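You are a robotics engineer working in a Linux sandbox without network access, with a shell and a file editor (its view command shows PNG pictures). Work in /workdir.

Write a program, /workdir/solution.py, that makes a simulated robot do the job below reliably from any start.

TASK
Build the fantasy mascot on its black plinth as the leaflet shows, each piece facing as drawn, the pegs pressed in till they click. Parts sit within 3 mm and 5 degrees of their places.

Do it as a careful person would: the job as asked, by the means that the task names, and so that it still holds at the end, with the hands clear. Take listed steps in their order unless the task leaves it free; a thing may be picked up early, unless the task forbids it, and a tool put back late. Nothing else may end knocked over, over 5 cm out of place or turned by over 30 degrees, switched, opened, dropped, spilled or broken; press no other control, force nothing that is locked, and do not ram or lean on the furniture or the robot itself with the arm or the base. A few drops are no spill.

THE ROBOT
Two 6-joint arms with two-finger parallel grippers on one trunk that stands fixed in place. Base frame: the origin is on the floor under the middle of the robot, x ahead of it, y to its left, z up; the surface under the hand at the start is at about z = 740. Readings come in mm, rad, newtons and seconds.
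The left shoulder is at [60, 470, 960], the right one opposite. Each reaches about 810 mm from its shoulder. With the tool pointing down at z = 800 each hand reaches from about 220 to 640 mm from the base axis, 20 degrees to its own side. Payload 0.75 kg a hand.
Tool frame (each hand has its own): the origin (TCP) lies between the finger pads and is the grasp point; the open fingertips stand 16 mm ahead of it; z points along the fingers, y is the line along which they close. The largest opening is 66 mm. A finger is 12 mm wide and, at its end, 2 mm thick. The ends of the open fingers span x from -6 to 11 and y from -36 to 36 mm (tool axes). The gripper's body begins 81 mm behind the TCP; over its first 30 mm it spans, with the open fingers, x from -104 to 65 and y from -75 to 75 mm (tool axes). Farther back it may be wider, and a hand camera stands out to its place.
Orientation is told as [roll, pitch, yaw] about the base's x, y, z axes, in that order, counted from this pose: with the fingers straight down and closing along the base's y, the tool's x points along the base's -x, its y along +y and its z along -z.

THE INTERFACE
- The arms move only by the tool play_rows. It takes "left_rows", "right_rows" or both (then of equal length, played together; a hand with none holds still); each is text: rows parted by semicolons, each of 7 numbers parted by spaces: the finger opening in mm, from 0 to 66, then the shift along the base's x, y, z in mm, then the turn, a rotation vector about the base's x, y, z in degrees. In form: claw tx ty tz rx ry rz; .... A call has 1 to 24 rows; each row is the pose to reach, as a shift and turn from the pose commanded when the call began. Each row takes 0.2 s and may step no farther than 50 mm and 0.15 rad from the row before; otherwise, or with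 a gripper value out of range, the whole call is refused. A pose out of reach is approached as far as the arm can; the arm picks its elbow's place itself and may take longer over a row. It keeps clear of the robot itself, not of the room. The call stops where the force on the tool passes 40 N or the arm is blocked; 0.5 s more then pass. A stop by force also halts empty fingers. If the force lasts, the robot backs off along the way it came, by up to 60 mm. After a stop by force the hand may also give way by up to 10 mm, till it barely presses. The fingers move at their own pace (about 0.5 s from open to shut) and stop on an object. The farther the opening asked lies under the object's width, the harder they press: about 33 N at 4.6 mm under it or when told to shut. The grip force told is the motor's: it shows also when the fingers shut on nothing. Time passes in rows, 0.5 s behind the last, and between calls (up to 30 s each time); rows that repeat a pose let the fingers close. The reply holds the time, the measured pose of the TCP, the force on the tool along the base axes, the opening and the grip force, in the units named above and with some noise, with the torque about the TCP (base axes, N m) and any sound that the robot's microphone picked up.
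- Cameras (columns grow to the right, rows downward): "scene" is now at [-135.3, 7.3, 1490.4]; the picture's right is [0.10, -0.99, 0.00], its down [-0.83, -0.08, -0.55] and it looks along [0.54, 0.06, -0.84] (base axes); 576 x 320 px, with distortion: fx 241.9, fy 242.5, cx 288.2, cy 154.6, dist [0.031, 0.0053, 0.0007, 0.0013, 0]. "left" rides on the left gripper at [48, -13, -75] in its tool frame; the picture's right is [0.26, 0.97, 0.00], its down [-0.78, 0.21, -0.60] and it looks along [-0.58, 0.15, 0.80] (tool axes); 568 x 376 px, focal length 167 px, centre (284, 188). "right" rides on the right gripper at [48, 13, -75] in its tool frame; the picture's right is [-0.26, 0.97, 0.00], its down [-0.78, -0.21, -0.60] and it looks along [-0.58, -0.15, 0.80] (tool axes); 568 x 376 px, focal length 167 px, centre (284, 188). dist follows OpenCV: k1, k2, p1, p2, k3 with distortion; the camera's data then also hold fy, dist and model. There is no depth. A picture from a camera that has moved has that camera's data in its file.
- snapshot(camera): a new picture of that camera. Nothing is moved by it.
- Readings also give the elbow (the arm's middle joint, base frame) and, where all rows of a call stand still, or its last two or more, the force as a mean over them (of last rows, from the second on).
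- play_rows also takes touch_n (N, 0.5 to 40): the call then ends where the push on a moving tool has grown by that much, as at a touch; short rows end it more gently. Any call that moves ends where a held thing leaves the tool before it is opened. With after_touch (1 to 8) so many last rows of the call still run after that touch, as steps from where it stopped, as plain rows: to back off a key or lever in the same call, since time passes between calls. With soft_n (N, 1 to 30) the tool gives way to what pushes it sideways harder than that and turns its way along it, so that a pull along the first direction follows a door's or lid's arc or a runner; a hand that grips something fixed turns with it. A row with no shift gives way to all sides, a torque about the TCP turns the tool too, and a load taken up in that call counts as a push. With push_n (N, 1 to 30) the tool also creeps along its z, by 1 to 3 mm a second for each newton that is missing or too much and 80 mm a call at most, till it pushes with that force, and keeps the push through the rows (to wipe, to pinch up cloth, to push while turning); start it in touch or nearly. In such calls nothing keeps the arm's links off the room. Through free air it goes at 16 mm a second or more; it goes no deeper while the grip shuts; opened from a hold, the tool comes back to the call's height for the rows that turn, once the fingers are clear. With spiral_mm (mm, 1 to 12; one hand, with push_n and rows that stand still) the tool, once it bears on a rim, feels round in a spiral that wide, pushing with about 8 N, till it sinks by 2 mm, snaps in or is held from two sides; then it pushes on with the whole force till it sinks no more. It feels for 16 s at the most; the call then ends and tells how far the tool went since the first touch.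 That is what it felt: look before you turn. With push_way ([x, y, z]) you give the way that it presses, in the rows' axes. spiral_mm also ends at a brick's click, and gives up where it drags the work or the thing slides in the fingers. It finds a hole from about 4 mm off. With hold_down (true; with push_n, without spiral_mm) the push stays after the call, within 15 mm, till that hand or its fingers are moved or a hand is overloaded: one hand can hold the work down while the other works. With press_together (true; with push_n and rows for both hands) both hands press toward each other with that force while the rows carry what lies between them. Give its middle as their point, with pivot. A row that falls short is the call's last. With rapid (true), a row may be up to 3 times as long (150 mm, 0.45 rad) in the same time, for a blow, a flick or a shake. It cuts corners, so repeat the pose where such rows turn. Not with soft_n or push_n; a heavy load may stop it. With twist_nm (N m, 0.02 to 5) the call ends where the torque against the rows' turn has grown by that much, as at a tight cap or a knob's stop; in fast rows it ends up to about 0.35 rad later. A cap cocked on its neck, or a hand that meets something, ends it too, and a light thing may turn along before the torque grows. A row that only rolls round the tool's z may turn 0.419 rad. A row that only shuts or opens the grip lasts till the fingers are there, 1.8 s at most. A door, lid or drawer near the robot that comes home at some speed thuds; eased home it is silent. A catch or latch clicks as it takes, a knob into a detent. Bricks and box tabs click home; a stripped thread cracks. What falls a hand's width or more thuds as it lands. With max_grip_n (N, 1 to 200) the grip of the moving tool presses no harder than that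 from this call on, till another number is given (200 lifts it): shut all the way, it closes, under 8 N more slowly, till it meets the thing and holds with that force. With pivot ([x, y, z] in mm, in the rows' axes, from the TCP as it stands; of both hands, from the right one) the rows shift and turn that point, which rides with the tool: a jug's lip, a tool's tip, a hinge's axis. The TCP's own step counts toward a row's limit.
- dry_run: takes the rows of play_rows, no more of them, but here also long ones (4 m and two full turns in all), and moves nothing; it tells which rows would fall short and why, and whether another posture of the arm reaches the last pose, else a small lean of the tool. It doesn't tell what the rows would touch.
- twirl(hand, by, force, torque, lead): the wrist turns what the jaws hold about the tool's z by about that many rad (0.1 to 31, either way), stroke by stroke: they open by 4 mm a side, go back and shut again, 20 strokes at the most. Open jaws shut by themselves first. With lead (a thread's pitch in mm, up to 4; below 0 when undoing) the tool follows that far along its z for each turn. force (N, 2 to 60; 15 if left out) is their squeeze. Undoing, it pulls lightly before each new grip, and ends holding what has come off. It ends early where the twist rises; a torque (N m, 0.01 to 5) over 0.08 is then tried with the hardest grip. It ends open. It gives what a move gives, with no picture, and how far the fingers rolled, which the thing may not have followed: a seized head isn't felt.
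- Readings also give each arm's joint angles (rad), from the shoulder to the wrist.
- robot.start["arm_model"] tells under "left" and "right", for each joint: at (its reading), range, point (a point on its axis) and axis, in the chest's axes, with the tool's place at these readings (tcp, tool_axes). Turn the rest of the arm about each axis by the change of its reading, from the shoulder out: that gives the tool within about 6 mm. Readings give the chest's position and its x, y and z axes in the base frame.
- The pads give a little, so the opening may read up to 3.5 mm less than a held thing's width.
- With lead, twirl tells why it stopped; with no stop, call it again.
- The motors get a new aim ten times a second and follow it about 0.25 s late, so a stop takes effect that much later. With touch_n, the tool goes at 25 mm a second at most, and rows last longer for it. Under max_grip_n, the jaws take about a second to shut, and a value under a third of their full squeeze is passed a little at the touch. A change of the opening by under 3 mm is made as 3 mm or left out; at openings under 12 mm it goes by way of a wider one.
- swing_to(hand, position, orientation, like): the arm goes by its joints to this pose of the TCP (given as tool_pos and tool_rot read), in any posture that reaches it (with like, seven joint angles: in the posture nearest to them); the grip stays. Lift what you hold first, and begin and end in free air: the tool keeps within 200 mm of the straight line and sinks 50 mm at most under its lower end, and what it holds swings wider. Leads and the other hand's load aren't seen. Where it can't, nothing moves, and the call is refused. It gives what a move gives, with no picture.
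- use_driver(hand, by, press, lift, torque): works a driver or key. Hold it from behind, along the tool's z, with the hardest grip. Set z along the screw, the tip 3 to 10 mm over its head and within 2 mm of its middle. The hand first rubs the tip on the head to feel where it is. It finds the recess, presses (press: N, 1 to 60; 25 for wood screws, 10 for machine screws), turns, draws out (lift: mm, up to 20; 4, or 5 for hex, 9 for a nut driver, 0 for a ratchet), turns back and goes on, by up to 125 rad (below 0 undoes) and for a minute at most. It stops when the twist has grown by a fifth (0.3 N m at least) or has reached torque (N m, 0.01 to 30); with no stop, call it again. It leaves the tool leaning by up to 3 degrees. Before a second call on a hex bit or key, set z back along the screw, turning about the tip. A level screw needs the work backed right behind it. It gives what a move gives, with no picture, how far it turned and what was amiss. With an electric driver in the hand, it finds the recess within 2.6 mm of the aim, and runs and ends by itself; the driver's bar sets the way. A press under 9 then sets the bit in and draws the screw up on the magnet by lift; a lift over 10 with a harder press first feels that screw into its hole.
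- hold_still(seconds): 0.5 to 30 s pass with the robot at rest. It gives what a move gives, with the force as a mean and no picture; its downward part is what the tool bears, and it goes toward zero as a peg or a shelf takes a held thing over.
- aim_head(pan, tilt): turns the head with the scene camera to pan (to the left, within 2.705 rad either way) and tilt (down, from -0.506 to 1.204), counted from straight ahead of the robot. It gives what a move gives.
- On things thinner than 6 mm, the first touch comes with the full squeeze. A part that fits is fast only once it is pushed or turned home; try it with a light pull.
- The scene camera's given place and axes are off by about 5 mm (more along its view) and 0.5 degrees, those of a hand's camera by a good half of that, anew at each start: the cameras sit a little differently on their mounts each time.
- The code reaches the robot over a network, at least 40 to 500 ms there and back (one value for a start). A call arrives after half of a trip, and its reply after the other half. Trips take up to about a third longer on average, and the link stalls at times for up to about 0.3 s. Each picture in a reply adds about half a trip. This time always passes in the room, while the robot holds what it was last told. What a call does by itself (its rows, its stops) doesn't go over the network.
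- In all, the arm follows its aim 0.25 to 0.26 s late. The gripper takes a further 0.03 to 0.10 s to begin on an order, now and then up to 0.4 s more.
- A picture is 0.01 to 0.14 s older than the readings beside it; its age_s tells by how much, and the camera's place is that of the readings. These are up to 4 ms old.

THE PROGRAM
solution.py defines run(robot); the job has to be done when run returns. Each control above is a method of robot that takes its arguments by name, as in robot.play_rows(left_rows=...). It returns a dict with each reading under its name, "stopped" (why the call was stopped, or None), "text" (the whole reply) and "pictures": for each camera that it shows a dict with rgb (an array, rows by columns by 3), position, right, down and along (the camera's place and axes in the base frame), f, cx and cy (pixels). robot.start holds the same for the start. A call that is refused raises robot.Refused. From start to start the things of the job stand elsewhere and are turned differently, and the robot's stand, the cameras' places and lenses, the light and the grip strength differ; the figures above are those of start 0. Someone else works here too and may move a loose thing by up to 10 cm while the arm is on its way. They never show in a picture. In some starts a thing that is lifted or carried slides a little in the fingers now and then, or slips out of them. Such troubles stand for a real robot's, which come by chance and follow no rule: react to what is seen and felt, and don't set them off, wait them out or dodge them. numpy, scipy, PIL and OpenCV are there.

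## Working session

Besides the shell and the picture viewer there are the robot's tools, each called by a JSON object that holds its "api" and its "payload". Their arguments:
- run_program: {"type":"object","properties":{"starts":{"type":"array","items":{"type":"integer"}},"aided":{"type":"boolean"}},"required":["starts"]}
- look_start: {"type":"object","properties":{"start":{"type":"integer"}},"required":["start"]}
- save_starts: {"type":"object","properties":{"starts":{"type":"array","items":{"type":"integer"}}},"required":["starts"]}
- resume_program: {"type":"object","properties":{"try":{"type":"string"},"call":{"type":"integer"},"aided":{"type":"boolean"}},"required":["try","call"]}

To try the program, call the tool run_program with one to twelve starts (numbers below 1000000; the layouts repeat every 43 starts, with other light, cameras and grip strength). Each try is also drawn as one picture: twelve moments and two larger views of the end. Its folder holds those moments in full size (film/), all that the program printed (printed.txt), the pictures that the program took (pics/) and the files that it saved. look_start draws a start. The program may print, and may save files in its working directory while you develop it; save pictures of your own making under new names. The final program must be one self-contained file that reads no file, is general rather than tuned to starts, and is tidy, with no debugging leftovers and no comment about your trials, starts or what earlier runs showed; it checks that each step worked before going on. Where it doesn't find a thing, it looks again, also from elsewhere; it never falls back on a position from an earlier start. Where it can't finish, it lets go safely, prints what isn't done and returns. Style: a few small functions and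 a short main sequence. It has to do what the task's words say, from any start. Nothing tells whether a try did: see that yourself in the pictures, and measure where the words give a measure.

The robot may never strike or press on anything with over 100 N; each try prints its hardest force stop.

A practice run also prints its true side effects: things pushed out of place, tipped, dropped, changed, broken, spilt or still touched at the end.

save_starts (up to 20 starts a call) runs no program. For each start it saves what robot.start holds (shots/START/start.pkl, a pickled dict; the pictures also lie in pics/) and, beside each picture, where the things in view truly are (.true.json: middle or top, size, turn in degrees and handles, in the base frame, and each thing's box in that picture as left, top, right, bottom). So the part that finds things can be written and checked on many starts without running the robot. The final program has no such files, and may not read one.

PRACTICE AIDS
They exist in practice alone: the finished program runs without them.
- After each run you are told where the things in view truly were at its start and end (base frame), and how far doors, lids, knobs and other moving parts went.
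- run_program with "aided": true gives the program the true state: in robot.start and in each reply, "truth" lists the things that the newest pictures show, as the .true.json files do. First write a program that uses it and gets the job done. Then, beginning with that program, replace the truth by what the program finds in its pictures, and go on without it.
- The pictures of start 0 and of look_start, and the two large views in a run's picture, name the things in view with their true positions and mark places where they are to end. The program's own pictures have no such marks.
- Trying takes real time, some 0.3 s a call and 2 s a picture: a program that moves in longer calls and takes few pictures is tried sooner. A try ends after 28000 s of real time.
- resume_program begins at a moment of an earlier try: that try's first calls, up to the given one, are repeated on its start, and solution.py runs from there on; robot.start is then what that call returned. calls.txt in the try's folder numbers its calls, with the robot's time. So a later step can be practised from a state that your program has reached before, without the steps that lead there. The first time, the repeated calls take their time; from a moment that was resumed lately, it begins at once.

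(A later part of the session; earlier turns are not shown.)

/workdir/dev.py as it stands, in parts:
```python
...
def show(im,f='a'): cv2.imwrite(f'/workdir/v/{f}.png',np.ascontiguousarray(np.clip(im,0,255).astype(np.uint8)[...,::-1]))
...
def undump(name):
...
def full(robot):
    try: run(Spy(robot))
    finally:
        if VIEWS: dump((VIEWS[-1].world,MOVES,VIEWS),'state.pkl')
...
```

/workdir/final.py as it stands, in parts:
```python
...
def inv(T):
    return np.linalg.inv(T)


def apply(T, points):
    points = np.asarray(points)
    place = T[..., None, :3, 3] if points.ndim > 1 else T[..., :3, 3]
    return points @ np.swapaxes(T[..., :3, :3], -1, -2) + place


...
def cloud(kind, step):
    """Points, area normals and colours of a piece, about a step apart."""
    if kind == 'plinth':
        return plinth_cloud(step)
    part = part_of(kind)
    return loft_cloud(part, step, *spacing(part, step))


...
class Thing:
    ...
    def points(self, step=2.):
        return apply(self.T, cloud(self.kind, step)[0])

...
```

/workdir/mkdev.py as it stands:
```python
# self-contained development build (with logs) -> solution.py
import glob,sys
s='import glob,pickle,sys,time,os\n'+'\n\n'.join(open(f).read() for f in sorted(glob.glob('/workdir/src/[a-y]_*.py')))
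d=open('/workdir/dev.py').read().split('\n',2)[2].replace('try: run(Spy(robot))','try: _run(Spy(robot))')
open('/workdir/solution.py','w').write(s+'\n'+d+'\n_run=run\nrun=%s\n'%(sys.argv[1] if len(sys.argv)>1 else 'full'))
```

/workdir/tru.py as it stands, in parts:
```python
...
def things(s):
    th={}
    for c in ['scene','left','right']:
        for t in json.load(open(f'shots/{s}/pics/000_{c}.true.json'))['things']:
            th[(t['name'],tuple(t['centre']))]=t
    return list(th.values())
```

```bash
cd /workdir; for s in 46 47; do cat runs/048_start$s/printed.txt | head -5; ./lg 048_start$s 0 9999 "FOUND|SEAT|CUT|TROUBLE|ANEW|POKE|BURDEN|SITE|PUSHED|LAY|GAVE|ASTRAY" 60 150; done
```

```text
[257 36] FOUND 20 [228.184 -324.394 635.714 524.022]
[257 81] SITE hind leg [341.7 412.1 748.9] yaw 139 tilt 89 low 739.0 10.918923836728236 6.464954303416471 ('set_aside', 'left', 'head')
[300 97] LAY [35.699] head [366.3 521.7 761.7] yaw -37 tilt 0 low 740.0
[322 99] SITE flame [511.4 39.4 745.1] yaw 94 tilt 94 low 737.8 30.0 7.113463717759324 ('set_aside', 'left', 'flame')
[348 100] LAY [3.497] flame [628.4 480.7 747.4] yaw 156 tilt 93 low 739.9
[359 132] SITE left wing [642.1 -200.9 738.7] yaw -129 tilt 74 low 734.8 30.0 11.202654744582718 ('push', 'right', 'left wing')
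[412 136] PUSHED [-13. -87. 0.] [0.] expected left wing [600. -243.5 738.7] yaw 164 tilt 74 low 734.8 got left wing [603.1 -231.3 737.9] yaw -172 tilt
[412 160] SITE left wing [603.1 -231.3 737.9] yaw -172 tilt 75 low 733.9 30.0 7.781327053493577 ('push', 'right', 'left wing')
[462 164] PUSHED [-59. 8. 0.] [0.] expected left wing [572.6 -212.8 737.9] yaw 160 tilt 75 low 733.9 got left wing [561.5 -224.3 738.2] yaw 174 tilt 7
[572 186] SEAT hind leg clicks 1 True [0.5 -0.4 0. ] mm [-0.4 0.4 0.5] deg [42.5 -17.4 0. ]
[667 199] SEAT front leg clicks 1 True [0.1 -0.2 -0.2] mm [-0.4 -0. -0.1] deg [-43.9 -17.2 -0.2]
[760 210] SEAT front leg clicks 1 True [0.1 -0. -0.7] mm [-0.2 0.2 0.1] deg [-43.9 17. -0.7]
[848 223] SEAT hind leg clicks 1 True [-0.5 -0.6 -0.7] mm [-0.6 0.8 -0.2] deg [41.5 16.4 -0.7]
[880 234] CUT ["right hand out of reach, approached as far as the arm can: row 7 (row 7: the arm would meet the robot's body; short by 16.0 mm and 0.0
[913 242] SEAT body clicks 0 True [0.8 1.8 -1.3] mm [-0. -0.1 -0.2] deg [1.3 1.8 85.5]
[1008 263] SEAT spine clicks 1 True [-0.2 0.1 -0.1] mm [0.2 0.3 -0.6] deg [8.3 0.1 38.9]
[1099 286] SEAT spine clicks 0 True [-0.1 0.1 1.3] mm [0.6 -0.5 -1.6] deg [27.4 0.1 40.9]
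[1099 287] ANEW right cost 2.6 at [0. 0. 21.] z [-0.99 0. 0.1 ] y [0. 1. -0.] w 8 p 9 wedge 0.08
[1137 291] SEAT spine clicks 0 True [-0.6 -0.2 1.4] mm [-0.3 0.8 -0.6] deg [26.9 -0.2 41. ]
[1137 292] ANEW right cost 4.6 at [5. 0. 24.] z [-0.98 0. 0.19] y [-0. -1. -0.] w 7 p 9 wedge 0.18
[1168 294] SEAT spine clicks 1 True [0.1 -0.1 0.5] mm [-0.4 -0.2 -0.1] deg [27.6 -0.1 40.1]
[1260 309] SEAT spine clicks 1 True [0.1 -0.3 -0.3] mm [-0.9 -0.5 -0.2] deg [-10.4 -0.3 37.1]
[1349 326] SEAT spine clicks 0 True [0.1 0.5 1.4] mm [0.6 -0.5 -0.6] deg [-29.4 0.5 36. ]
[1349 327] ANEW left cost 3.9 at [2. 0. 25.] z [0.98 -0. -0.19] y [0. 1. -0.] w 7 p 9 wedge 0.12
[1383 329] SEAT spine clicks 1 True [-0.7 -0.6 0.2] mm [-1. -0.1 -0.2] deg [-30.2 -0.6 34.8]
[1460 341] SEAT spine clicks 1 True [0.6 0.2 -0. ] mm [0.4 -1. -0.9] deg [47.1 0.2 36.3]
[1560 357] SEAT tail clicks 0 True [-0.3 -0.3 1.2] mm [0. -0.1 0.4] deg [65.5 -0.3 30.9]
[1560 357] ANEW right cost 2.1 at [16. 0. 51.] z [-1. 0. 0.02] y [-0. -1. -0.] w 15 p 17 wedge 0.19
[1589 362] SEAT tail clicks 1 True [-1.3 0. 0.2] mm [0.1 -0.4 0.2] deg [64.5 0. 29.9]
[1687 379] SEAT flame clicks 1 True [-0.1 0.1 0.4] mm [0.4 -0.9 2. ] deg [23.8 0.1 65.3]
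[1820 404] SEAT neck clicks 1 True [-0.4 -0.3 -0.1] mm [-0. -0.2 0.1] deg [-58.5 -0.3 30.7]
[1881 410] SEAT head clicks 0 True [0.5 -0.8 1.5] mm [-0.4 0.4 0.1] deg [-27.6 -0.8 60.3]
[1881 410] POKE left (16.4, 0) cost 0.0 at [16. 0. 31.] z [-0. -0.03 -1. ] y [-0.37 0.93 -0.02] w 0 p 0 wedge 0.00
[1919 412] SEAT head clicks 1 True [-0.6 -1.1 0.5] mm [0.5 0.3 0.3] deg [-28.7 -1.1 59.3]
[1973 421] SEAT right horn clicks 1 True [-0.2 -0.1 -0. ] mm [-0.3 0.5 0.3] deg [5.4 9.9 22.7]
[2046 430] SEAT left horn clicks 1 True [0.5 -0.2 -0.9] mm [-0.1 0.4 0.9] deg [6.1 -10.2 21.8]
[2127 440] SEAT left ear clicks 1 True [-0.1 -0.1 -0.1] mm [0.6 -0.5 -0.9] deg [31.1 -12.1 23.7]
[2226 449] SEAT right ear clicks 1 True [0.1 0.1 0.2] mm [0.1 0.4 -0. ] deg [31.3 12.1 24. ]
[2315 470] SEAT left wing clicks 0 True [-0.1 -0.5 1.7] mm [0.3 -0.2 -1.7] deg [-20.4 -17.5 34.7]
[2315 471] ANEW left cost 7.1 at [15. -13. 58.] z [-0.25 0.96 -0.09] y [-0.87 -0.18 0.46] w 49 p 52 wedge 0.27
[2352 474] SEAT left wing clicks 1 True [-0. 0.4 0.4] mm [0.3 0.1 -0.9] deg [-20.3 -16.6 33.4]
[2352 479] TROUBLE 1208 there is no free way ['fill', 'place', 'fetch', 'pick', 'come_to_loose', 'come_to', 'travel', 'free_way']
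[2388 493] TROUBLE 1224 there is no free way ['fill', 'place', 'bring', 'hand_over', 'travel', 'free_way']
[2437 505] TROUBLE 1241 no grasp can seat the right wing ['fill', 'place', 'bring']
[2577 547] SEAT right wing clicks 0 True [-0.2 -0.6 1.4] mm [-0.7 -0.3 -1.3] deg [-20.5 16.4 34.4]
[2577 548] ANEW left cost 12.0 at [29. 29. 79.] z [0.56 -0.31 -0.77] y [0. 0.93 -0.38] w 6 p 7 wedge 0.05
[2610 552] SEAT right wing clicks 0 True [0.5 0.1 0.5] mm [-0.1 -0.5 0.6] deg [-19.8 17.1 33.5]
[2610 554] ANEW right cost 11.4 at [7. 15. 45.] z [-0.79 -0.23 -0.57] y [0. 0.93 -0.37] w 8 p 8 wedge 0.01
[2646 562] SEAT right wing clicks 0 True [-0.4 -0.3 1.4] mm [0.1 0.5 0.7] deg [-20.7 16.7 34.4]
[2646 563] ANEW left cost 12.6 at [24. 21. 59.] z [0.44 -0.33 -0.84] y [0. 0.93 -0.36] w 7 p 8 wedge 0.02
[2686 566] SEAT right wing clicks 0 True [-0.1 -0.7 0.6] mm [-1. -0.1 0.3] deg [-20.4 16.3 33.6]
[2686 567] ANEW left cost 13.4 at [18. 20. 59.] z [-0.25 0.65 -0.72] y [0.87 -0.18 -0.46] w 50 p 50 wedge 0.12
[2720 569] SEAT right wing clicks 1 True [0.2 -0.3 0.2] mm [-0.5 -0.1 2.4] deg [-20.1 16.7 33.2]
[236 35] FOUND 20 [234.951 -516.102 622.273 346.453]
[236 68] SITE hind leg [548.7 120.5 748.4] yaw 0 tilt 89 low 738.3 30.0 25.811542855875917 ('set_aside', 'left', 'neck')
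[282 70] LAY [5.135] neck [602.8 312.7 756.6] yaw 114 tilt 59 low 739.8
[293 98] SITE hind leg [548.7 120.5 748.4] yaw 0 tilt 89 low 738.3 30.0 10.425188439987062 ('push', 'left', 'hind leg')
[344 100] PUSHED [18. -14. 0.] [51.817] expected hind leg [562. 111.3 748.4] yaw 31 tilt 89 low 738.3 got hind leg [559.4 111. 748.2] yaw -1 tilt 89 l
[344 125] SITE hind leg [559.4 111. 748.2] yaw -1 tilt 89 low 738.1 9.759496597928694 9.562470130532684 ('push', 'left', 'hind leg')
[401 128] PUSHED [41. 47. 0.] [0.] expected hind leg [562. 132.2 748.2] yaw 31 tilt 89 low 738.1 got hind leg [574.3 137.8 747.7] yaw 9 tilt 89 low 73
[401 132] SITE left ear [560.4 -98.3 747.5] yaw 40 tilt 102 low 741.3 10.64697898157746 7.349714435482464 ('set_aside', 'right', 'left ear')
[419 132] LAY [1.976] left ear [583.7 -466.3 745.7] yaw 79 tilt 109 low 739.9
[529 151] SEAT hind leg clicks 1 True [0.2 -0.7 -0.3] mm [-1.1 0. 0.1] deg [42.2 16.3 -0.3]
[649 169] SEAT front leg clicks 0 True [0. 0.6 1.6] mm [0.2 -0. -0. ] deg [-44. -16.4 1.6]
[649 170] ANEW left cost 0.9 at [8. 0. 20.] z [0.84 -0. -0.54] y [0. 1. -0.] w 14 p 16 wedge 0.18
[684 171] SEAT front leg clicks 1 True [1.4 0.1 -0.6] mm [-0.8 0.5 0.3] deg [-42.6 -16.9 -0.6]
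[763 182] SEAT front leg clicks 0 True [0.2 0.3 0.6] mm [0.2 0.2 -2. ] deg [-43.8 17.3 0.6]
[763 182] ANEW right cost 2.1 at [2. 1. 21.] z [-0.5 -0.25 -0.83] y [0.5 -0.87 -0.04] w 16 p 19 wedge 0.32
[798 184] SEAT front leg clicks 1 True [0.5 0.2 0.1] mm [0.5 -0.4 1.4] deg [-43.5 17.2 0.1]
[885 201] SEAT hind leg clicks 1 True [0.4 -0.1 -0.2] mm [-0.3 -0.5 -0.4] deg [42.4 -17.1 -0.2]
[1020 247] SEAT body clicks 0 True [1.1 1.3 -2.8] mm [-0.1 0. -0.2] deg [1.6 1.3 84. ]
[1114 270] SEAT spine clicks 1 True [0.1 0.1 -0.1] mm [0.1 -0.8 -1.3] deg [8.6 0.1 38.9]
[1207 292] SEAT spine clicks 1 True [0.2 -0.1 -0.1] mm [0. -0.5 0.5] deg [27.7 -0.1 39.5]
[1290 306] SEAT spine clicks 1 True [0.4 -0.2 -0.2] mm [-0.5 -1.5 0.5] deg [-10.1 -0.2 37.2]
[1401 327] SEAT spine clicks 1 True [0.1 -0. 0.1] mm [-0.1 -0.5 -0.5] deg [-29.4 -0. 34.7]
[1481 334] SEAT spine clicks 0 True [-0.1 0.2 1.2] mm [0.4 -0.4 -1.7] deg [46.4 0.2 37.5]
[1481 335] ANEW right cost 3.7 at [0. 0. 20.] z [-1. 0. -0.] y [0. 1. 0.] w 8 p 9 wedge 0.10
[1514 336] SEAT spine clicks 1 True [-0.2 -0.3 -0.1] mm [0.1 0.4 -0.1] deg [46.3 -0.3 36.2]
[1652 358] SEAT tail clicks 0 True [-0.1 -0.3 1.3] mm [0.1 0.1 -0.1] deg [65.7 -0.3 31. ]
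[1652 359] ANEW right cost 2.1 at [16. 0. 51.] z [-1. 0. 0.02] y [-0. -1. -0.] w 15 p 17 wedge 0.19
[1686 360] SEAT tail clicks 1 True [-1.4 0.2 0.2] mm [0.1 -0.1 -0.1] deg [64.4 0.2 29.9]
[1779 367] SEAT flame clicks 1 True [-0.3 -0.2 0.8] mm [0.2 -0.9 -0. ] deg [23.6 -0.2 65.7]
[1863 378] SEAT neck clicks 1 True [-0.8 0.3 0.1] mm [-0. 0.1 0.2] deg [-58.9 0.3 30.9]
[1919 383] SEAT head clicks 1 True [-0.2 -0. 0.2] mm [-0.1 -0.5 -0.4] deg [-28.3 -0. 59. ]
[1981 389] SEAT right horn clicks 1 True [-0.2 0.2 -0.1] mm [-0.2 -0. 0.1] deg [5.4 10.2 22.6]
[2058 396] SEAT left horn clicks 1 True [0.8 -0.7 -0.8] mm [-0.5 1.1 3.2] deg [6.4 -10.7 21.9]
[2184 414] SEAT left ear clicks 1 True [0.1 -0. -0.2] mm [0.5 -1.3 1.4] deg [31.3 -12. 23.6]
[2266 421] SEAT right ear clicks 1 True [-0.2 0.1 -0.2] mm [0.2 0.4 -0.2] deg [31. 12.1 23.6]
[2379 447] SEAT left wing clicks 0 True [-0.4 0.3 1.5] mm [0.3 -0.1 -0.5] deg [-20.7 -16.7 34.5]
[2379 448] ANEW right cost 7.2 at [15. -13. 58.] z [-0.25 0.96 -0.09] y [0.87 0.18 -0.46] w 49 p 52 wedge 0.27
[2416 454] SEAT left wing clicks 1 True [0. 0.3 0.3] mm [0.4 0. -0.5] deg [-20.3 -16.7 33.3]
[2605 532] SEAT right wing clicks 0 True [0.2 -0.6 1.6] mm [-0.8 -0.2 -0.2] deg [-20.1 16.4 34.6]
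[2605 534] ANEW right cost 8.7 at [15. 21. 61.] z [-0.75 -0.24 -0.61] y [0. -0.93 0.36] w 7 p 8 wedge 0.04
[2643 541] SEAT right wing clicks 0 True [-1.3 -0.6 0.9] mm [-0.3 0.3 -0.5] deg [-21.6 16.4 33.9]
[2643 542] ANEW right cost 8.7 at [15. 19. 56.] z [-0.42 -0.09 -0.9 ] y [-0.9 0.16 0.4 ] w 51 p 53 wedge 0.15
[2674 543] SEAT right wing clicks 0 True [0.1 -0.4 1.1] mm [-0.2 -0.1 -0. ] deg [-20.2 16.6 34.1]
[2674 544] ANEW right cost 11.1 at [15. 19. 56.] z [-0.42 -0.09 -0.9 ] y [0.9 -0.16 -0.4 ] w 51 p 53 wedge 0.15
[2706 548] SEAT right wing clicks 1 True [0. 0.1 0.7] mm [-0.7 -0.1 -0.4] deg [-20.3 17.1 33.7]
```

View /workdir/runs/048_start46/film.png

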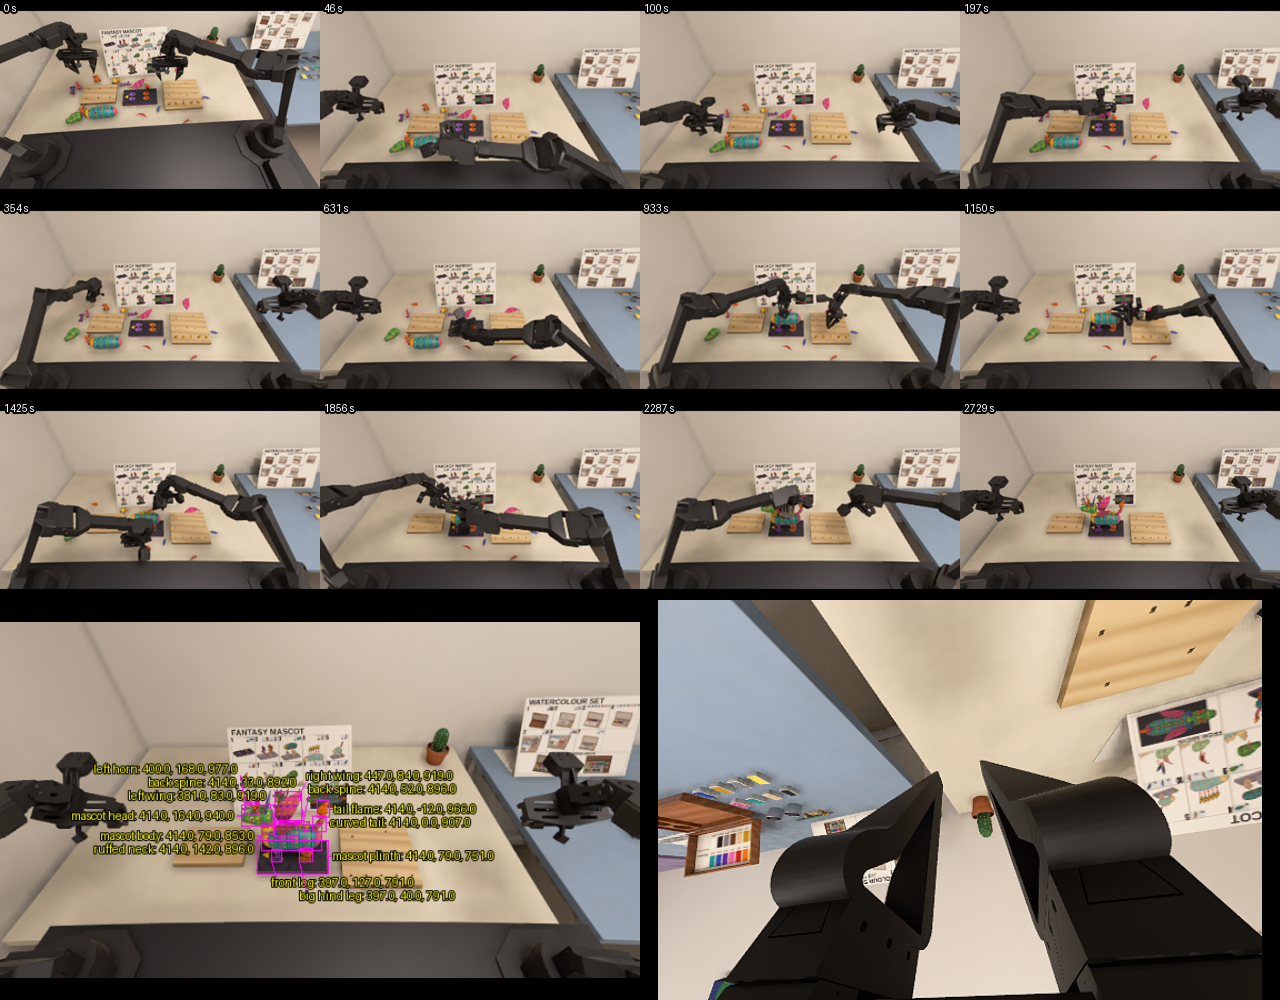

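```bash
cd /workdir && for s in 46 47; do ./lg 048_start$s 2230 9999 "PLAN|PRESSED|ANEW|shut|stay|options|TROUBLE|LAY" 60 170; echo; done; grep -h PRESSED runs/048_start4*/say.txt | awk '{print $4, $6, $NF}' | sort -k3,3 -k1,1n | uniq -c | awk '{printf "%s x(%s of %s c%s); ", $1,$2,$3,$4}'
```

```text
[2246 455] shut left wing 6.0 [6.75]
[2248 457] stay inf
[2248 458] options [5.589 6.088 6.212 6.403]
[2267 460] shut left wing 6.9 [8.206]
[2270 461] stay 1.6458596312426803
[2311 469] PRESSED 14.0 of 20 [0.21 0.23 -1. ] [1.3 5.8 -5.8] [-4. 2.9 4.6] 0.0 0
[2315 471] ANEW left cost 7.1 at [15. -13. 58.] z [-0.25 0.96 -0.09] y [-0.87 -0.18 0.46] w 49 p 52 wedge 0.27
[2339 473] shut left wing 44.7 [49.2]
[2347 473] PRESSED 22.0 of 32 [0.19 0.21 -1. ] [0.1 -0.5 -2. ] [-2.7 -6.7 20. ] 0.0 1
[2352 476] PLAN right wing (-20.3, 17, 33) left 1 burden 0.0 cost 13.3 at [-0. 2. -15.] z [-0. -0.5 0.87] y [1. -0. -0.] w 7 p 7 wedge -0.02 right wing [534.5 107.2 746.4
[2352 479] TROUBLE 1208 there is no free way ['fill', 'place', 'fetch', 'pick', 'come_to_loose', 'come_to', 'travel', 'free_way']
[2373 483] PLAN right wing (-20.3, 17, 33) left 1 burden 2.0 cost 16.3 at [-0. 2. -15.] z [-0. -0.5 0.87] y [1. -0. -0.] w 7 p 7 wedge -0.02 right wing [534.5 106.8 746.2
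[2387 483] shut right wing 6.0 [7.]
[2388 484] stay inf
[2388 485] options [11.67 12.275 12.822 14.324]
[2388 493] TROUBLE 1224 there is no free way ['fill', 'place', 'bring', 'hand_over', 'travel', 'free_way']
[2406 493] stay inf
[2406 495] options [12.275 14.426 14.574 14.633]
[2434 502] shut right wing 45.5 [49.951]
[2437 503] stay inf
[2437 504] options [inf inf inf inf]
[2437 504] stay inf
[2437 505] options [inf inf inf inf]
[2437 505] stay inf
[2437 505] options [inf inf inf inf]
[2437 505] TROUBLE 1241 no grasp can seat the right wing ['fill', 'place', 'bring']
[2453 506] stay inf
[2453 507] options [14.426 14.436 14.436 14.544]
[2472 508] shut right wing 7.6 [7.51]
[2475 508] stay inf
[2475 509] options [14.67 15.095 15.275 15.491]
[2500 512] shut right wing 5.5 [6.779]
[2503 512] stay 7.333377350901932
[2503 513] options [inf inf inf inf]
[2573 546] PRESSED 22.0 of 22 [-0.31 0.36 -1. ] [-0.2 -0.5 -0.5] [7.6 -3.9 19.2] 0.0 0
[2577 548] ANEW left cost 12.0 at [29. 29. 79.] z [0.56 -0.31 -0.77] y [0. 0.93 -0.38] w 6 p 7 wedge 0.05
[2596 549] shut right wing 5.0 [6.268]
[2606 551] PRESSED 22.0 of 22 [-0.33 0.3 -1. ] [-0.8 0.5 0.5] [4.5 -7.9 18.3] 0.0 0
[2610 554] ANEW right cost 11.4 at [7. 15. 45.] z [-0.79 -0.23 -0.57] y [0. 0.93 -0.37] w 8 p 8 wedge 0.01
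[2630 555] shut right wing 6.7 [8.205]
[2641 559] PRESSED 20.0 of 20 [-0.25 0.14 -1. ] [-0.4 -0.5 -0.2] [9.1 2.8 17.5] 0.2 0
[2646 563] ANEW left cost 12.6 at [24. 21. 59.] z [0.44 -0.33 -0.84] y [0. 0.93 -0.36] w 7 p 8 wedge 0.02
[2672 564] shut right wing 6.4 [7.345]
[2682 565] PRESSED 22.0 of 21 [-0.29 0.3 -1. ] [-0.6 0.1 -0.2] [1.6 -4.1 16.9] -0.1 0
[2686 567] ANEW left cost 13.4 at [18. 20. 59.] z [-0.25 0.65 -0.72] y [0.87 -0.18 -0.46] w 50 p 50 wedge 0.12
[2705 568] shut right wing 45.9 [49.951]
[2716 569] PRESSED 26.0 of 26 [-0.25 0.24 -1. ] [-1.7 2.1 -2.3] [6.6 -2.9 20.5] -0.1 1

[2261 421] PRESSED 22.0 of 23 [-0.08 -0.02 -1. ] [-0.5 0.9 -1.3] [2.7 1.3 18.6] 0.0 1
[2266 427] PLAN left wing (-20.3, -17, 33) right 1 burden 0.4 cost 7.6 at [-0. 3. -11.] z [-0. -0.97 -0.26] y [1. -0. -0.] w 7 p 7 wedge 0.00 left wing [502.6 -514.7 743.
[2284 428] shut left wing 5.8 [6.75]
[2286 429] stay inf
[2286 431] options [6.259 7.712 8.319 9.103]
[2318 437] shut left wing 6.7 [8.115]
[2320 438] stay 2.2268864257133947
[2375 446] PRESSED 20.0 of 21 [0.24 0.14 -1. ] [0.3 0.2 -0.4] [2.4 -12.7 18.6] 0.0 0
[2379 448] ANEW right cost 7.2 at [15. -13. 58.] z [-0.25 0.96 -0.09] y [0.87 0.18 -0.46] w 49 p 52 wedge 0.27
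[2398 449] shut left wing 45.4 [49.2]
[2412 454] PRESSED 24.0 of 32 [0.18 0.18 -1. ] [-0.4 -0.3 -1.7] [-3.6 -3. 21.6] 0.0 1
[2416 460] PLAN right wing (-20.3, 17, 33) right 2 burden 0.0 cost 9.5 at [-0. -3. -11.] z [-0. -0.97 0.26] y [-1. 0. 0.] w 6 p 7 wedge 0.00 right wing [268.5 -166.8 749.
[2440 462] shut right wing 5.8 [6.25]
[2441 462] stay inf
[2441 465] options [8.827 9.103 9.186 9.349]
[2469 469] shut right wing 7.4 [7.51]
[2472 469] stay inf
[2472 470] options [5.874 6.215 6.34 6.594]
[2501 477] shut right wing 6.5 [8.15]
[2503 481] stay 1.4702876555422395
[2601 531] PRESSED 20.0 of 21 [-0.24 0.1 -1. ] [-0.4 -0.3 -0.5] [-0.7 -3.7 14.3] 0.0 0
[2605 534] ANEW right cost 8.7 at [15. 21. 61.] z [-0.75 -0.24 -0.61] y [0. -0.93 0.36] w 7 p 8 wedge 0.04
[2631 539] shut right wing 6.2 [7.454]
[2639 540] PRESSED 22.0 of 22 [-0.28 0.2 -1. ] [-1.2 -0.6 -0.2] [9.3 -0.2 19.1] 0.0 0
[2643 542] ANEW right cost 8.7 at [15. 19. 56.] z [-0.42 -0.09 -0.9 ] y [-0.9 0.16 0.4 ] w 51 p 53 wedge 0.15
[2660 542] shut right wing 46.6 [51.497]
[2670 543] PRESSED 26.0 of 27 [-0.28 0.2 -1. ] [-1.3 -0.6 -0.3] [6.1 -1.5 18.9] -0.3 0
[2674 544] ANEW right cost 11.1 at [15. 19. 56.] z [-0.42 -0.09 -0.9 ] y [0.9 -0.16 -0.4 ] w 51 p 53 wedge 0.15
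[2691 545] shut right wing 46.8 [51.497]
[2702 546] PRESSED 26.0 of 27 [-0.26 0.2 -1. ] [-0.5 -0.3 -0.9] [8.3 -1.4 18.4] -0.2 1

1 x(14.0 of 14 c0); 1 x(14.0 of 15 c0); 1 x(14.0 of 20 c0); 1 x(16.0 of 15 c0); 1 x(18.0 of 19 c0); 2 x(20.0 of 20 c0); 3 x(20.0 of 21 c0); 1 x(22.0 of 21 c0); 4 x(22.0 of 22 c0); 1 x(22.0 of 24 c0); 1 x(24.0 of 23 c0); 1 x(24.0 of 25 c0); 1 x(26.0 of 27 c0); 1 x(28.0 of 34 c0); 1 x(9.0 of 25 c1); 1 x(12.0 of 20 c1); 2 x(12.0 of 24 c1); 1 x(14.0 of 15 c1); 1 x(14.0 of 17 c1); 1 x(14.0 of 33 c1); 1 x(14.0 of 34 c1); 1 x(16.0 of 24 c1); 1 x(16.0 of 28 c1); 1 x(16.0 of 31 c1); 1 x(18.0 of 19 c1); 1 x(18.0 of 23 c1); 1 x(18.0 of 25 c1); 1 x(18.0 of 29 c1); 1 x(18.0 of 33 c1); 1 x(20.0 of 20 c1); 1 x(20.0 of 23 c1); 1 x(20.0 of 25 c1); 2 x(20.0 of 28 c1); 2 x(20.0 of 29 c1); 2 x(22.0 of 23 c1); 1 x(22.0 of 24 c1); 1 x(22.0 of 25 c1); 1 x(22.0 of 31 c1); 2 x(22.0 of 32 c1); 1 x(24 of 30 c1); 1 x(24.0 of 28 c1); 1 x(24.0 of 29 c1); 1 x(24.0 of 32 c1); 1 x(26.0 of 26 c1); 1 x(26.0 of 27 c1); 1 x(26.0 of 29 c1); 1 x(28.0 of 34 c1); 
```

```bash
cd /workdir && cat > t.py <<'EOF'
from dev import *
w=undump('runs/048_start46/state.pkl')[0]
body=[t for t in w.things if t.kind=='body'][0]
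pts=np.vstack([apply(inv(body.T),t.points(.7)) for t in w.things[1:]]);col=np.vstack([cloud(t.kind,.7)[2] for t in w.things[1:]])
ims=[]
for a,b,c,sg in ((0,2,1,1),(1,2,0,1),(0,1,2,1)):
    im=np.full((480,480,3),230,np.uint8);o=np.argsort(sg*pts[:,c]);u=(pts[o][:,[a,b]]*[2,-2]+[240,300 if b==2 else 240]).astype(int);ok=(u>=0).all(1)&(u<479).all(1)
    for d in ((0,0),(1,0),(0,1),(1,1)): im[u[ok,1]+d[0],u[ok,0]+d[1]]=col[o][ok]
    ims.append(im)
show(np.hstack(ims))
p=cloud('right wing',1.)[0]
for z in range(-4,100,8):
    k=np.abs(p[:,2]-z)<.6
    if k.any(): print(z,p[k,0].min().round(),p[k,0].max().round(),p[k,1].min().round(),p[k,1].max().round(),end=' | ')
EOF
python3 t.py
```

```text
-4 -4.0 4.0 -4.0 4.0 | 4 -8.0 8.0 -4.0 5.0 | 12 -13.0 14.0 -2.0 7.0 | 20 -18.0 21.0 1.0 10.0 | 28 -21.0 28.0 4.0 13.0 | 36 -21.0 33.0 7.0 16.0 | 44 -20.0 38.0 10.0 19.0 | 52 -17.0 42.0 14.0 22.0 | 60 -12.0 46.0 17.0 25.0 | 68 -4.0 48.0 20.0 28.0 | 76 8.0 50.0 24.0 31.0 | 84 22.0 52.0 28.0 33.0 | 92 43.0 54.0 32.0 36.0 | 
```

View /workdir/v/a.png

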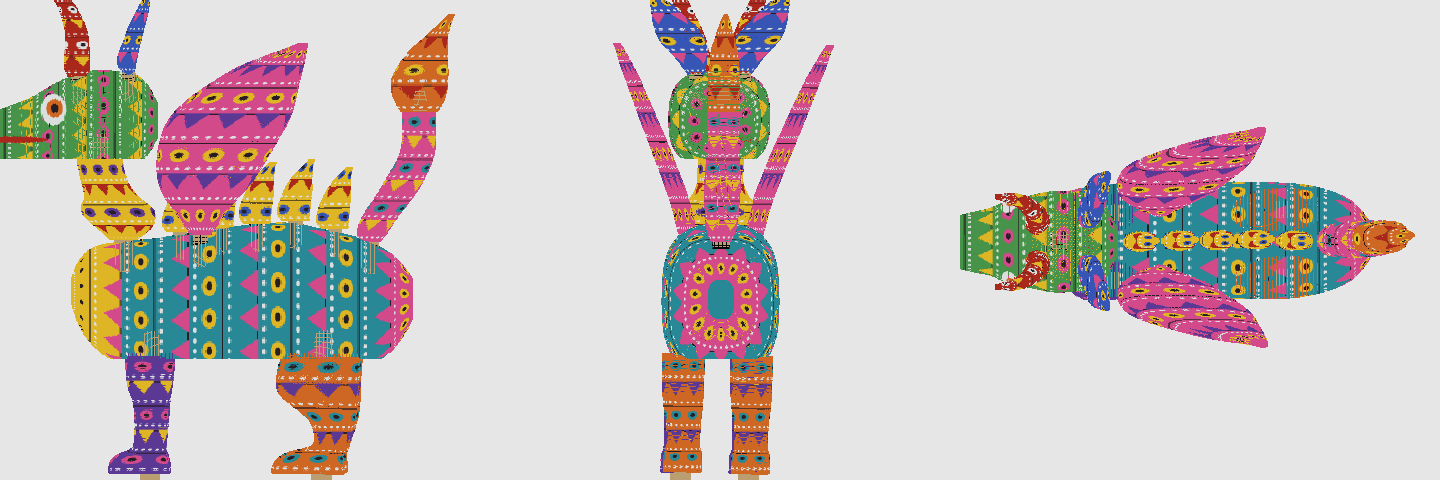

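```bash
cd /workdir && ./lg 048_start47 2590 2710 "press " 60 130 | cut -c1-120; sed -n 1,200p src/k_move.py
```

```text
[2595 531] press 5.0 [0. -0. 0.] [-0. -0.2 0.3] [-1.2 -0.6 1.4] 6.5
[2596 531] press 9.0 [0. -0. 0.] [-0.2 0.1 0.1] [10.7 5.2 7.9] 6.5
[2597 531] press 12.0 [0. -0.1 -0.1] [-0.1 0. 0.1] [-0.3 -1.8 7.8] 6.5
[2598 531] press 14.0 [-0.4 -0.3 -0.3] [-0.1 -0.1 0. ] [-0.3 -1.8 8.1] 6.5
[2599 531] press 16.0 [-0.5 -0.3 -0.3] [-0.2 -0. 0.1] [1.1 -1.9 11.7] 6.5
[2600 531] press 18.0 [-0.6 -0.3 -0.4] [-0.2 -0. 0.1] [2.3 -1.7 12.7] 6.5
[2601 531] press 20.0 [-0.4 -0.3 -0.5] [-0.3 0. 0.1] [-0.7 -3.7 14.3] 6.5
[2632 540] press 5.0 [0. 0. 0.] [-0. 0.7 -0.1] [10.2 3.3 4.4] 6.2
[2633 540] press 9.0 [0. 0. 0.] [0. 0.6 -0.2] [8.8 1.6 9.2] 6.2
[2634 540] press 12.0 [-0.5 -0.1 0.1] [-0.1 0.5 -0.3] [9.7 3.2 11.1] 6.2
[2635 540] press 14.0 [-0.9 -0.2 0.2] [-0.1 0.4 -0.3] [4.5 -0.8 10.8] 6.2
[2636 540] press 16.0 [-0.9 -0.2 0.1] [-0.1 0.4 -0.3] [11.2 2.5 13.7] 6.2
[2637 540] press 18.0 [-1.2 -0.3 -0. ] [-0.2 0.4 -0.2] [0.9 -3.5 13.7] 6.2
[2638 540] press 20.0 [-1.2 -0.5 -0.1] [-0.3 0.4 -0.2] [12.7 2.9 17.1] 6.2
[2639 540] press 22.0 [-1.2 -0.6 -0.2] [-0.3 0.4 -0.2] [9.3 -0.2 19.1] 6.2
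[2661 543] press 5.0 [-0. 0. -0.] [-0.3 0.3 0.4] [10.4 7.2 6. ] 46.3
[2662 543] press 9.0 [-0. 0. -0.] [-0. 0.2 0.3] [11.1 4.8 8.4] 46.3
[2663 543] press 12.0 [-0.2 -0.4 -0.1] [0. 0.2 0.2] [6.7 1.7 9.9] 46.3
[2664 543] press 14.0 [-0.2 -0.5 -0.1] [0.1 0.2 0. ] [12. 5. 13.3] 46.3
[2665 543] press 16.0 [-0.6 -0.6 -0.1] [-0. 0.3 -0.1] [7.8 1.5 11.3] 46.3
[2666 543] press 18.0 [-0.7 -0.6 0. ] [0.1 0.3 -0.1] [8. 1.1 12.9] 46.3
[2667 543] press 20.0 [-0.9 -0.6 -0.1] [0.1 0.4 -0.3] [12.6 3.7 17.5] 46.3
[2668 543] press 22.0 [-1.1 -0.7 -0.1] [0. 0.6 -0.4] [4.8 -1.5 14.4] 46.3
[2669 543] press 24.0 [-0.9 -0.6 -0.3] [0. 0.5 -0.4] [15.6 4.3 22. ] 46.3
[2670 543] press 26.0 [-1.3 -0.6 -0.3] [0. 0.6 -0.4] [6.1 -1.5 18.9] 46.3
[2693 546] press 5.0 [-0. -0. -0.] [-0.1 0.1 0.5] [10.2 6.3 7. ] 46.6
[2694 546] press 9.0 [0. -0. -0.] [0.2 -0. 0.2] [4.9 2.4 4. ] 46.6
[2695 546] press 12.0 [-0.3 -0. 0.2] [0.1 0.3 -0.1] [6.3 1. 8.9] 46.6
[2696 546] press 14.0 [-0.3 -0. 0.1] [0.1 0.3 -0.1] [1. -2.5 8.5] 46.6
[2697 546] press 16.0 [-0.2 -0. -0.1] [0.1 0.2 -0.1] [4.3 -0.9 11.5] 46.6
[2698 546] press 18.0 [-0.2 -0. -0.1] [0.1 0.3 -0.1] [9.7 2.2 14.8] 46.6
[2699 546] press 20.0 [-0.2 -0. -0.2] [0. 0.3 -0.1] [5.8 -1.5 15.2] 46.6
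[2700 546] press 22.0 [-0.3 -0. -0.2] [0. 0.3 -0.2] [11.2 2.1 17.6] 46.6
[2701 546] press 24.0 [-0.4 -0. -0.3] [0.1 0.3 -0.1] [11.7 1.6 19.3] 46.6
[2702 546] press 26.0 [-0.5 -0.3 -0.9] [0.1 0.3 -0.1] [8.3 -1.4 18.4] 46.6
# ---------------------------------------------------------------- keeping clear


def placed(T, balls):
    """Balls (x, y, z, radius) carried by poses."""
    centres = apply(T, balls[..., :3])
    return np.concatenate([centres, np.broadcast_to(balls[..., 3:], centres.shape[:-1] + (1,))], -1)


def padded_hand(opening):
    """The hand's balls with a margin that grows away from the fingertips."""
    balls = hand_balls(opening)
    balls[..., 3] += .035 * np.clip(10 - balls[..., 2], 0, 130)
    return balls


def forearm_balls(side, q):
    points = chain(side, q)[1]
    share = np.linspace(.15, 1, 6)[:, None]
    centres = points[..., 3:4, :] * (1 - share) + points[..., 2:3, :] * share
    return np.concatenate([centres, np.full_like(centres[..., :1], 38)], -1)


def trunk_gap(arm, q):
    """How far a hand stays, by its readings, from the zone that the robot keeps free round its cart and its arms' feet."""
    rail = np.c_[box((-18, 18), (-75, 75), (-80, -110)), np.full(8, 6)]
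    x, y, z, radius = np.moveaxis(placed(chain(arm.side, q - arm.offset)[0], np.r_[PALM, rail, [[0, 0, 0, 20]]]), -1, 0)
    sides = np.array([[x - 175, z - 833], [np.hypot(x - 14, np.abs(y) - 470) - 147, z - 889]])
    return (np.hypot(*np.maximum(sides, 0).swapaxes(0, 1)).min(0) - radius).min(-1)


@lru_cache
def piece_balls(kind):
    points = cloud(kind, 3.)[0]
    points = points[np.unique(np.floor(points / (12 if kind == 'body' else 6)), axis=0, return_index=True)[1]]
    return np.c_[points, np.ones(len(points))]


def ball_skins(balls):
    skins = []
    for *centre, radius in balls:
        k = np.arange(int(min(8 + 4 * radius, 120))) + .5
        z = 1 - 2 * k / len(k)
        skins.append(centre + radius * np.c_[np.sqrt(1 - z * z) * np.cos(2.4 * k), np.sqrt(1 - z * z) * np.sin(2.4 * k), z])
    return np.vstack(skins)


class Obstacles:
    """The room as it is now, less some things, with some arms in it and with things that are yet to come."""

    def __init__(self, world, without=(), arms=(), coming=()):
        points = [thing.points() for thing in [*world.things[1:], *coming] if thing not in without]
        for arm in arms:
            points += [ball_skins(np.r_[placed(arm.tool, hand_balls(arm.claw if arm.load is None else arm.opening)),
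                                        forearm_balls(arm.side, arm.q)])]
        self.tree = cKDTree(np.vstack(points + [world.clutter, np.zeros(3)]), balanced_tree=False)
        self.solids = world.blocks() + [planes_of(leaflet_corners(world.leaflet))]
        self.walls = np.maximum(np.abs(world.extent[:, 1]) + 135, 605)

    def gaps(self, balls, limit, table=TABLE):
        """The least clearance of each set of balls, counted up to a limit."""
        centres, radii = np.nan_to_num(balls[..., :3]), balls[..., 3]
        gaps = np.min([centres[..., 2] - table, centres[..., 1] + self.walls[0], self.walls[1] - centres[..., 1]], 0)
        for planes in self.solids:
            gaps = np.minimum(gaps, (centres @ planes[:, :3].T + planes[:, 3]).max(-1))
        for chosen in (radii < 6, (radii >= 6) & (radii < 20), radii >= 20):
            if chosen.any():
                near = self.tree.query(centres[chosen], distance_upper_bound=radii[chosen].max() + limit)[0]
                gaps[chosen] = np.minimum(gaps[chosen], near)
        return np.minimum((gaps - radii).min(-1), limit)

    def room(self, arm, q, limit=25):
        """The clearance of an arm and its load at joint angles."""
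        T = arm.pose_at(q)
        balls = padded_hand(arm.claw) if arm.load is None else np.r_[
            padded_hand(arm.opening), placed(arm.grip, piece_balls(arm.load.kind))]
        gaps = self.gaps(np.concatenate([placed(T, balls), forearm_balls(arm.side, q)], -2), limit)
        return np.minimum(gaps, 4 * trunk_gap(arm, q))


def effort(q, other):
    """About how many rows a move between joint angles takes."""
    return norm((q - other) * [11, 11, 9, 5, 5, 5])


def peril(places):
    """The drawback of carrying a piece high up or near the table's edges."""
    x, y, z = np.moveaxis(places, -1, 0)
    return np.maximum(z - TABLE - 60, 0) / 100 + (np.maximum(370 - x, 0) / 60) ** 2 + (np.maximum(np.abs(y) - 450, 0) / 60) ** 2


def subdivided(ways):
    steps = np.linspace(ways[:, :-1], ways[:, 1:], 4, endpoint=False, axis=2)
    return np.concatenate([steps.reshape(len(ways), -1, ways.shape[-1]), ways[:, -1:]], 1)


def carrying(arm, ways):
    """The ways and their likes on which the load goes in straight lines, the safest for the load first."""
    ways, count = subdivided(ways), len(ways)
    lifts = RANDOM.uniform(0, 1, (count, 1, 1)) * RANDOM.uniform([-50, -50, 0], [70, 50, 160], (count, 4, 3))
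    tips = subdivided(arm.pose_at(ways[0, [0, 0, -1, -1]])[:, :3, 3] + lifts * np.c_[[0, 1, 1, 0]])
    bent = ways.copy()
    for _ in range(8):
        bent[:, 1:-1, :3] = arm.joints_for(pose(arm.pose_at(bent)[..., :3, :3], tips))[:, 1:-1, :3]
    ways = np.r_[ways, bent[(slack(bent[:, 1:-1]) > -.03).all(1)]]
    costs = effort(ways[:, 1:], ways[:, :-1]) * (1 + 2 * peril(arm.pose_at((ways[:, 1:] + ways[:, :-1]) / 2)[..., :3, 3]))
    return ways[costs.sum(1).argsort()]


def route(obstacles, arm, goal):
    """A free way in joint space: straight, over the top, or by a random detour. None if there is none."""
    start, rise = arm.q, np.array([0, -1., 0, 0, 0, 0])
    ends = obstacles.room(arm, np.array([start, goal]))
    ways = [[start, start + a * rise, goal + b * rise, goal] for a, b in product((0, .1, .22, .4, .7), repeat=2)]
    for _ in range(150):
        a, b = RANDOM.normal(size=(2, 6)) * [.2, .2, .2, .5, .4, .5] * RANDOM.uniform(.2, 1.3)
        ways.append([start, np.clip(start + a + .15 * rise, LOWEST, HIGHEST),
                     np.clip(goal + b + .15 * rise, LOWEST, HIGHEST), goal])
    ways = np.array(ways)
    for way in carrying(arm, ways) if arm.load else ways[effort(ways[:, 1:], ways[:, :-1]).sum(1).argsort()]:
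        for pace in (1.5, .25):
            steps = row_steps(arm.side, way, pace)
            tips = arm.pose_at(np.r_[[start], steps])[:, :3, 3]
            gone = np.cumsum(norm(np.diff(tips, axis=0)))
            needed = np.minimum(20, np.minimum(ends[0] + .2 * gone, ends[1] + .2 * (gone[-1] - gone)) - 4)
            if (obstacles.room(arm, steps) < needed).any():
                break
        else:
            return way


# ---------------------------------------------------------------- steering the soft arms

STIFFNESS = np.array([85., 285, 255, 60, 90, 15])


def lead(side, q, motion):
    """By how much the aims must lead the joints to make up for sag and for friction against a motion."""
    T, points, axes = chain(side, q)
    elbow, wrist = points[..., 2, :], points[..., 3, :]
    masses = (1, 7.8, .8 * elbow + .2 * points[..., 0, :]), (2, 7.4, .4 * elbow + .6 * wrist), (
        5, 8.8, wrist + 110 * T[..., :3, 2] - 8 * T[..., :3, 0])
    load = sum(force / 1000 * (np.cross(middle[..., None, :] - points, -UP) * axes).sum(-1) * (np.arange(6) <= last)
               for last, force, middle in masses)
    band = np.array([2.7, 4, 7.7, 4.3, 3.5, 3.5]) + np.array([0, 1.25, 0, 0, 0, 0]) * np.abs(load)
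    return (band * np.tanh(motion / .002) - np.array([0, 2.35, 2.2, 9, 2, 0]) * load) / 1000


def resting_aim(arm, q):
    return q - arm.offset + lead(arm.side, q, 0)


def aims_along(arm, way, pace=1.):
    """The rows' aims that take an arm along a way of true joint angles."""
    dense = [np.linspace(a, b, 6)[1:] for a, b in zip(way, way[1:])]
    motion = np.repeat(np.diff(way, axis=0), 5, axis=0)
    dense = np.vstack(dense)
    aims = dense - arm.offset + lead(arm.side, dense, motion) + arm.trim
    return row_steps(arm.side, np.r_[[arm.aim], aims], pace)


def check_hold(arm):
    if arm.opening < 1.5:
        raise Trouble('the %s has slid to the end of the fingers' % arm.load.kind)


def follow(ways, pace=1., still=False, **options):
    """Moves arms along their ways. With still, the aims end where friction holds the joints best."""
    aims = {arm: aims_along(arm, way, pace) for arm, way in ways.items()}
    if still:
        for arm, way in ways.items():
            middle = resting_aim(arm, way[-1]) + arm.trim
            aims[arm] = np.r_[aims[arm], [aims[arm][-1]] * 2, [middle]]
    reply = play(aims, rest=0 if still else 1, **options)
    for arm, way in ways.items(): note_move(arm, way, still)  # DEV
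    for arm in next(iter(ways)).world.arms:
        if arm.load and '%s hand): the held thing left' % arm.name in reply['text']:
            kind, arm.load = arm.load.kind, None
            raise Trouble('the %s slipped out of the fingers' % kind)
    if cut_short(reply):
        raise Stopped('the arm was stopped')


def straight(arm, *poses):
    """The way on which the tool goes from pose to pose in straight lines."""
    way, here = [arm.q], arm.tool
    for T in poses:
        count = int(norm(T[:3, 3] - here[:3, 3]) / 15) + 1
        step = step_of(inv(here) @ T)
        way += list(arm.joints_for(here @ step_pose(np.linspace(0, 1, count + 1)[1:, None] * step)))
        here = T
    if slack(np.array(way[1:])).min() < -.12 or np.abs(np.diff(way, axis=0)).max() > .6:
        raise Trouble('a pose is out of reach')
    return np.array(way)


def glide(arm, *poses, pace=.5, still=False, **options):
    follow({arm: straight(arm, *poses)}, pace, still, **options)
```

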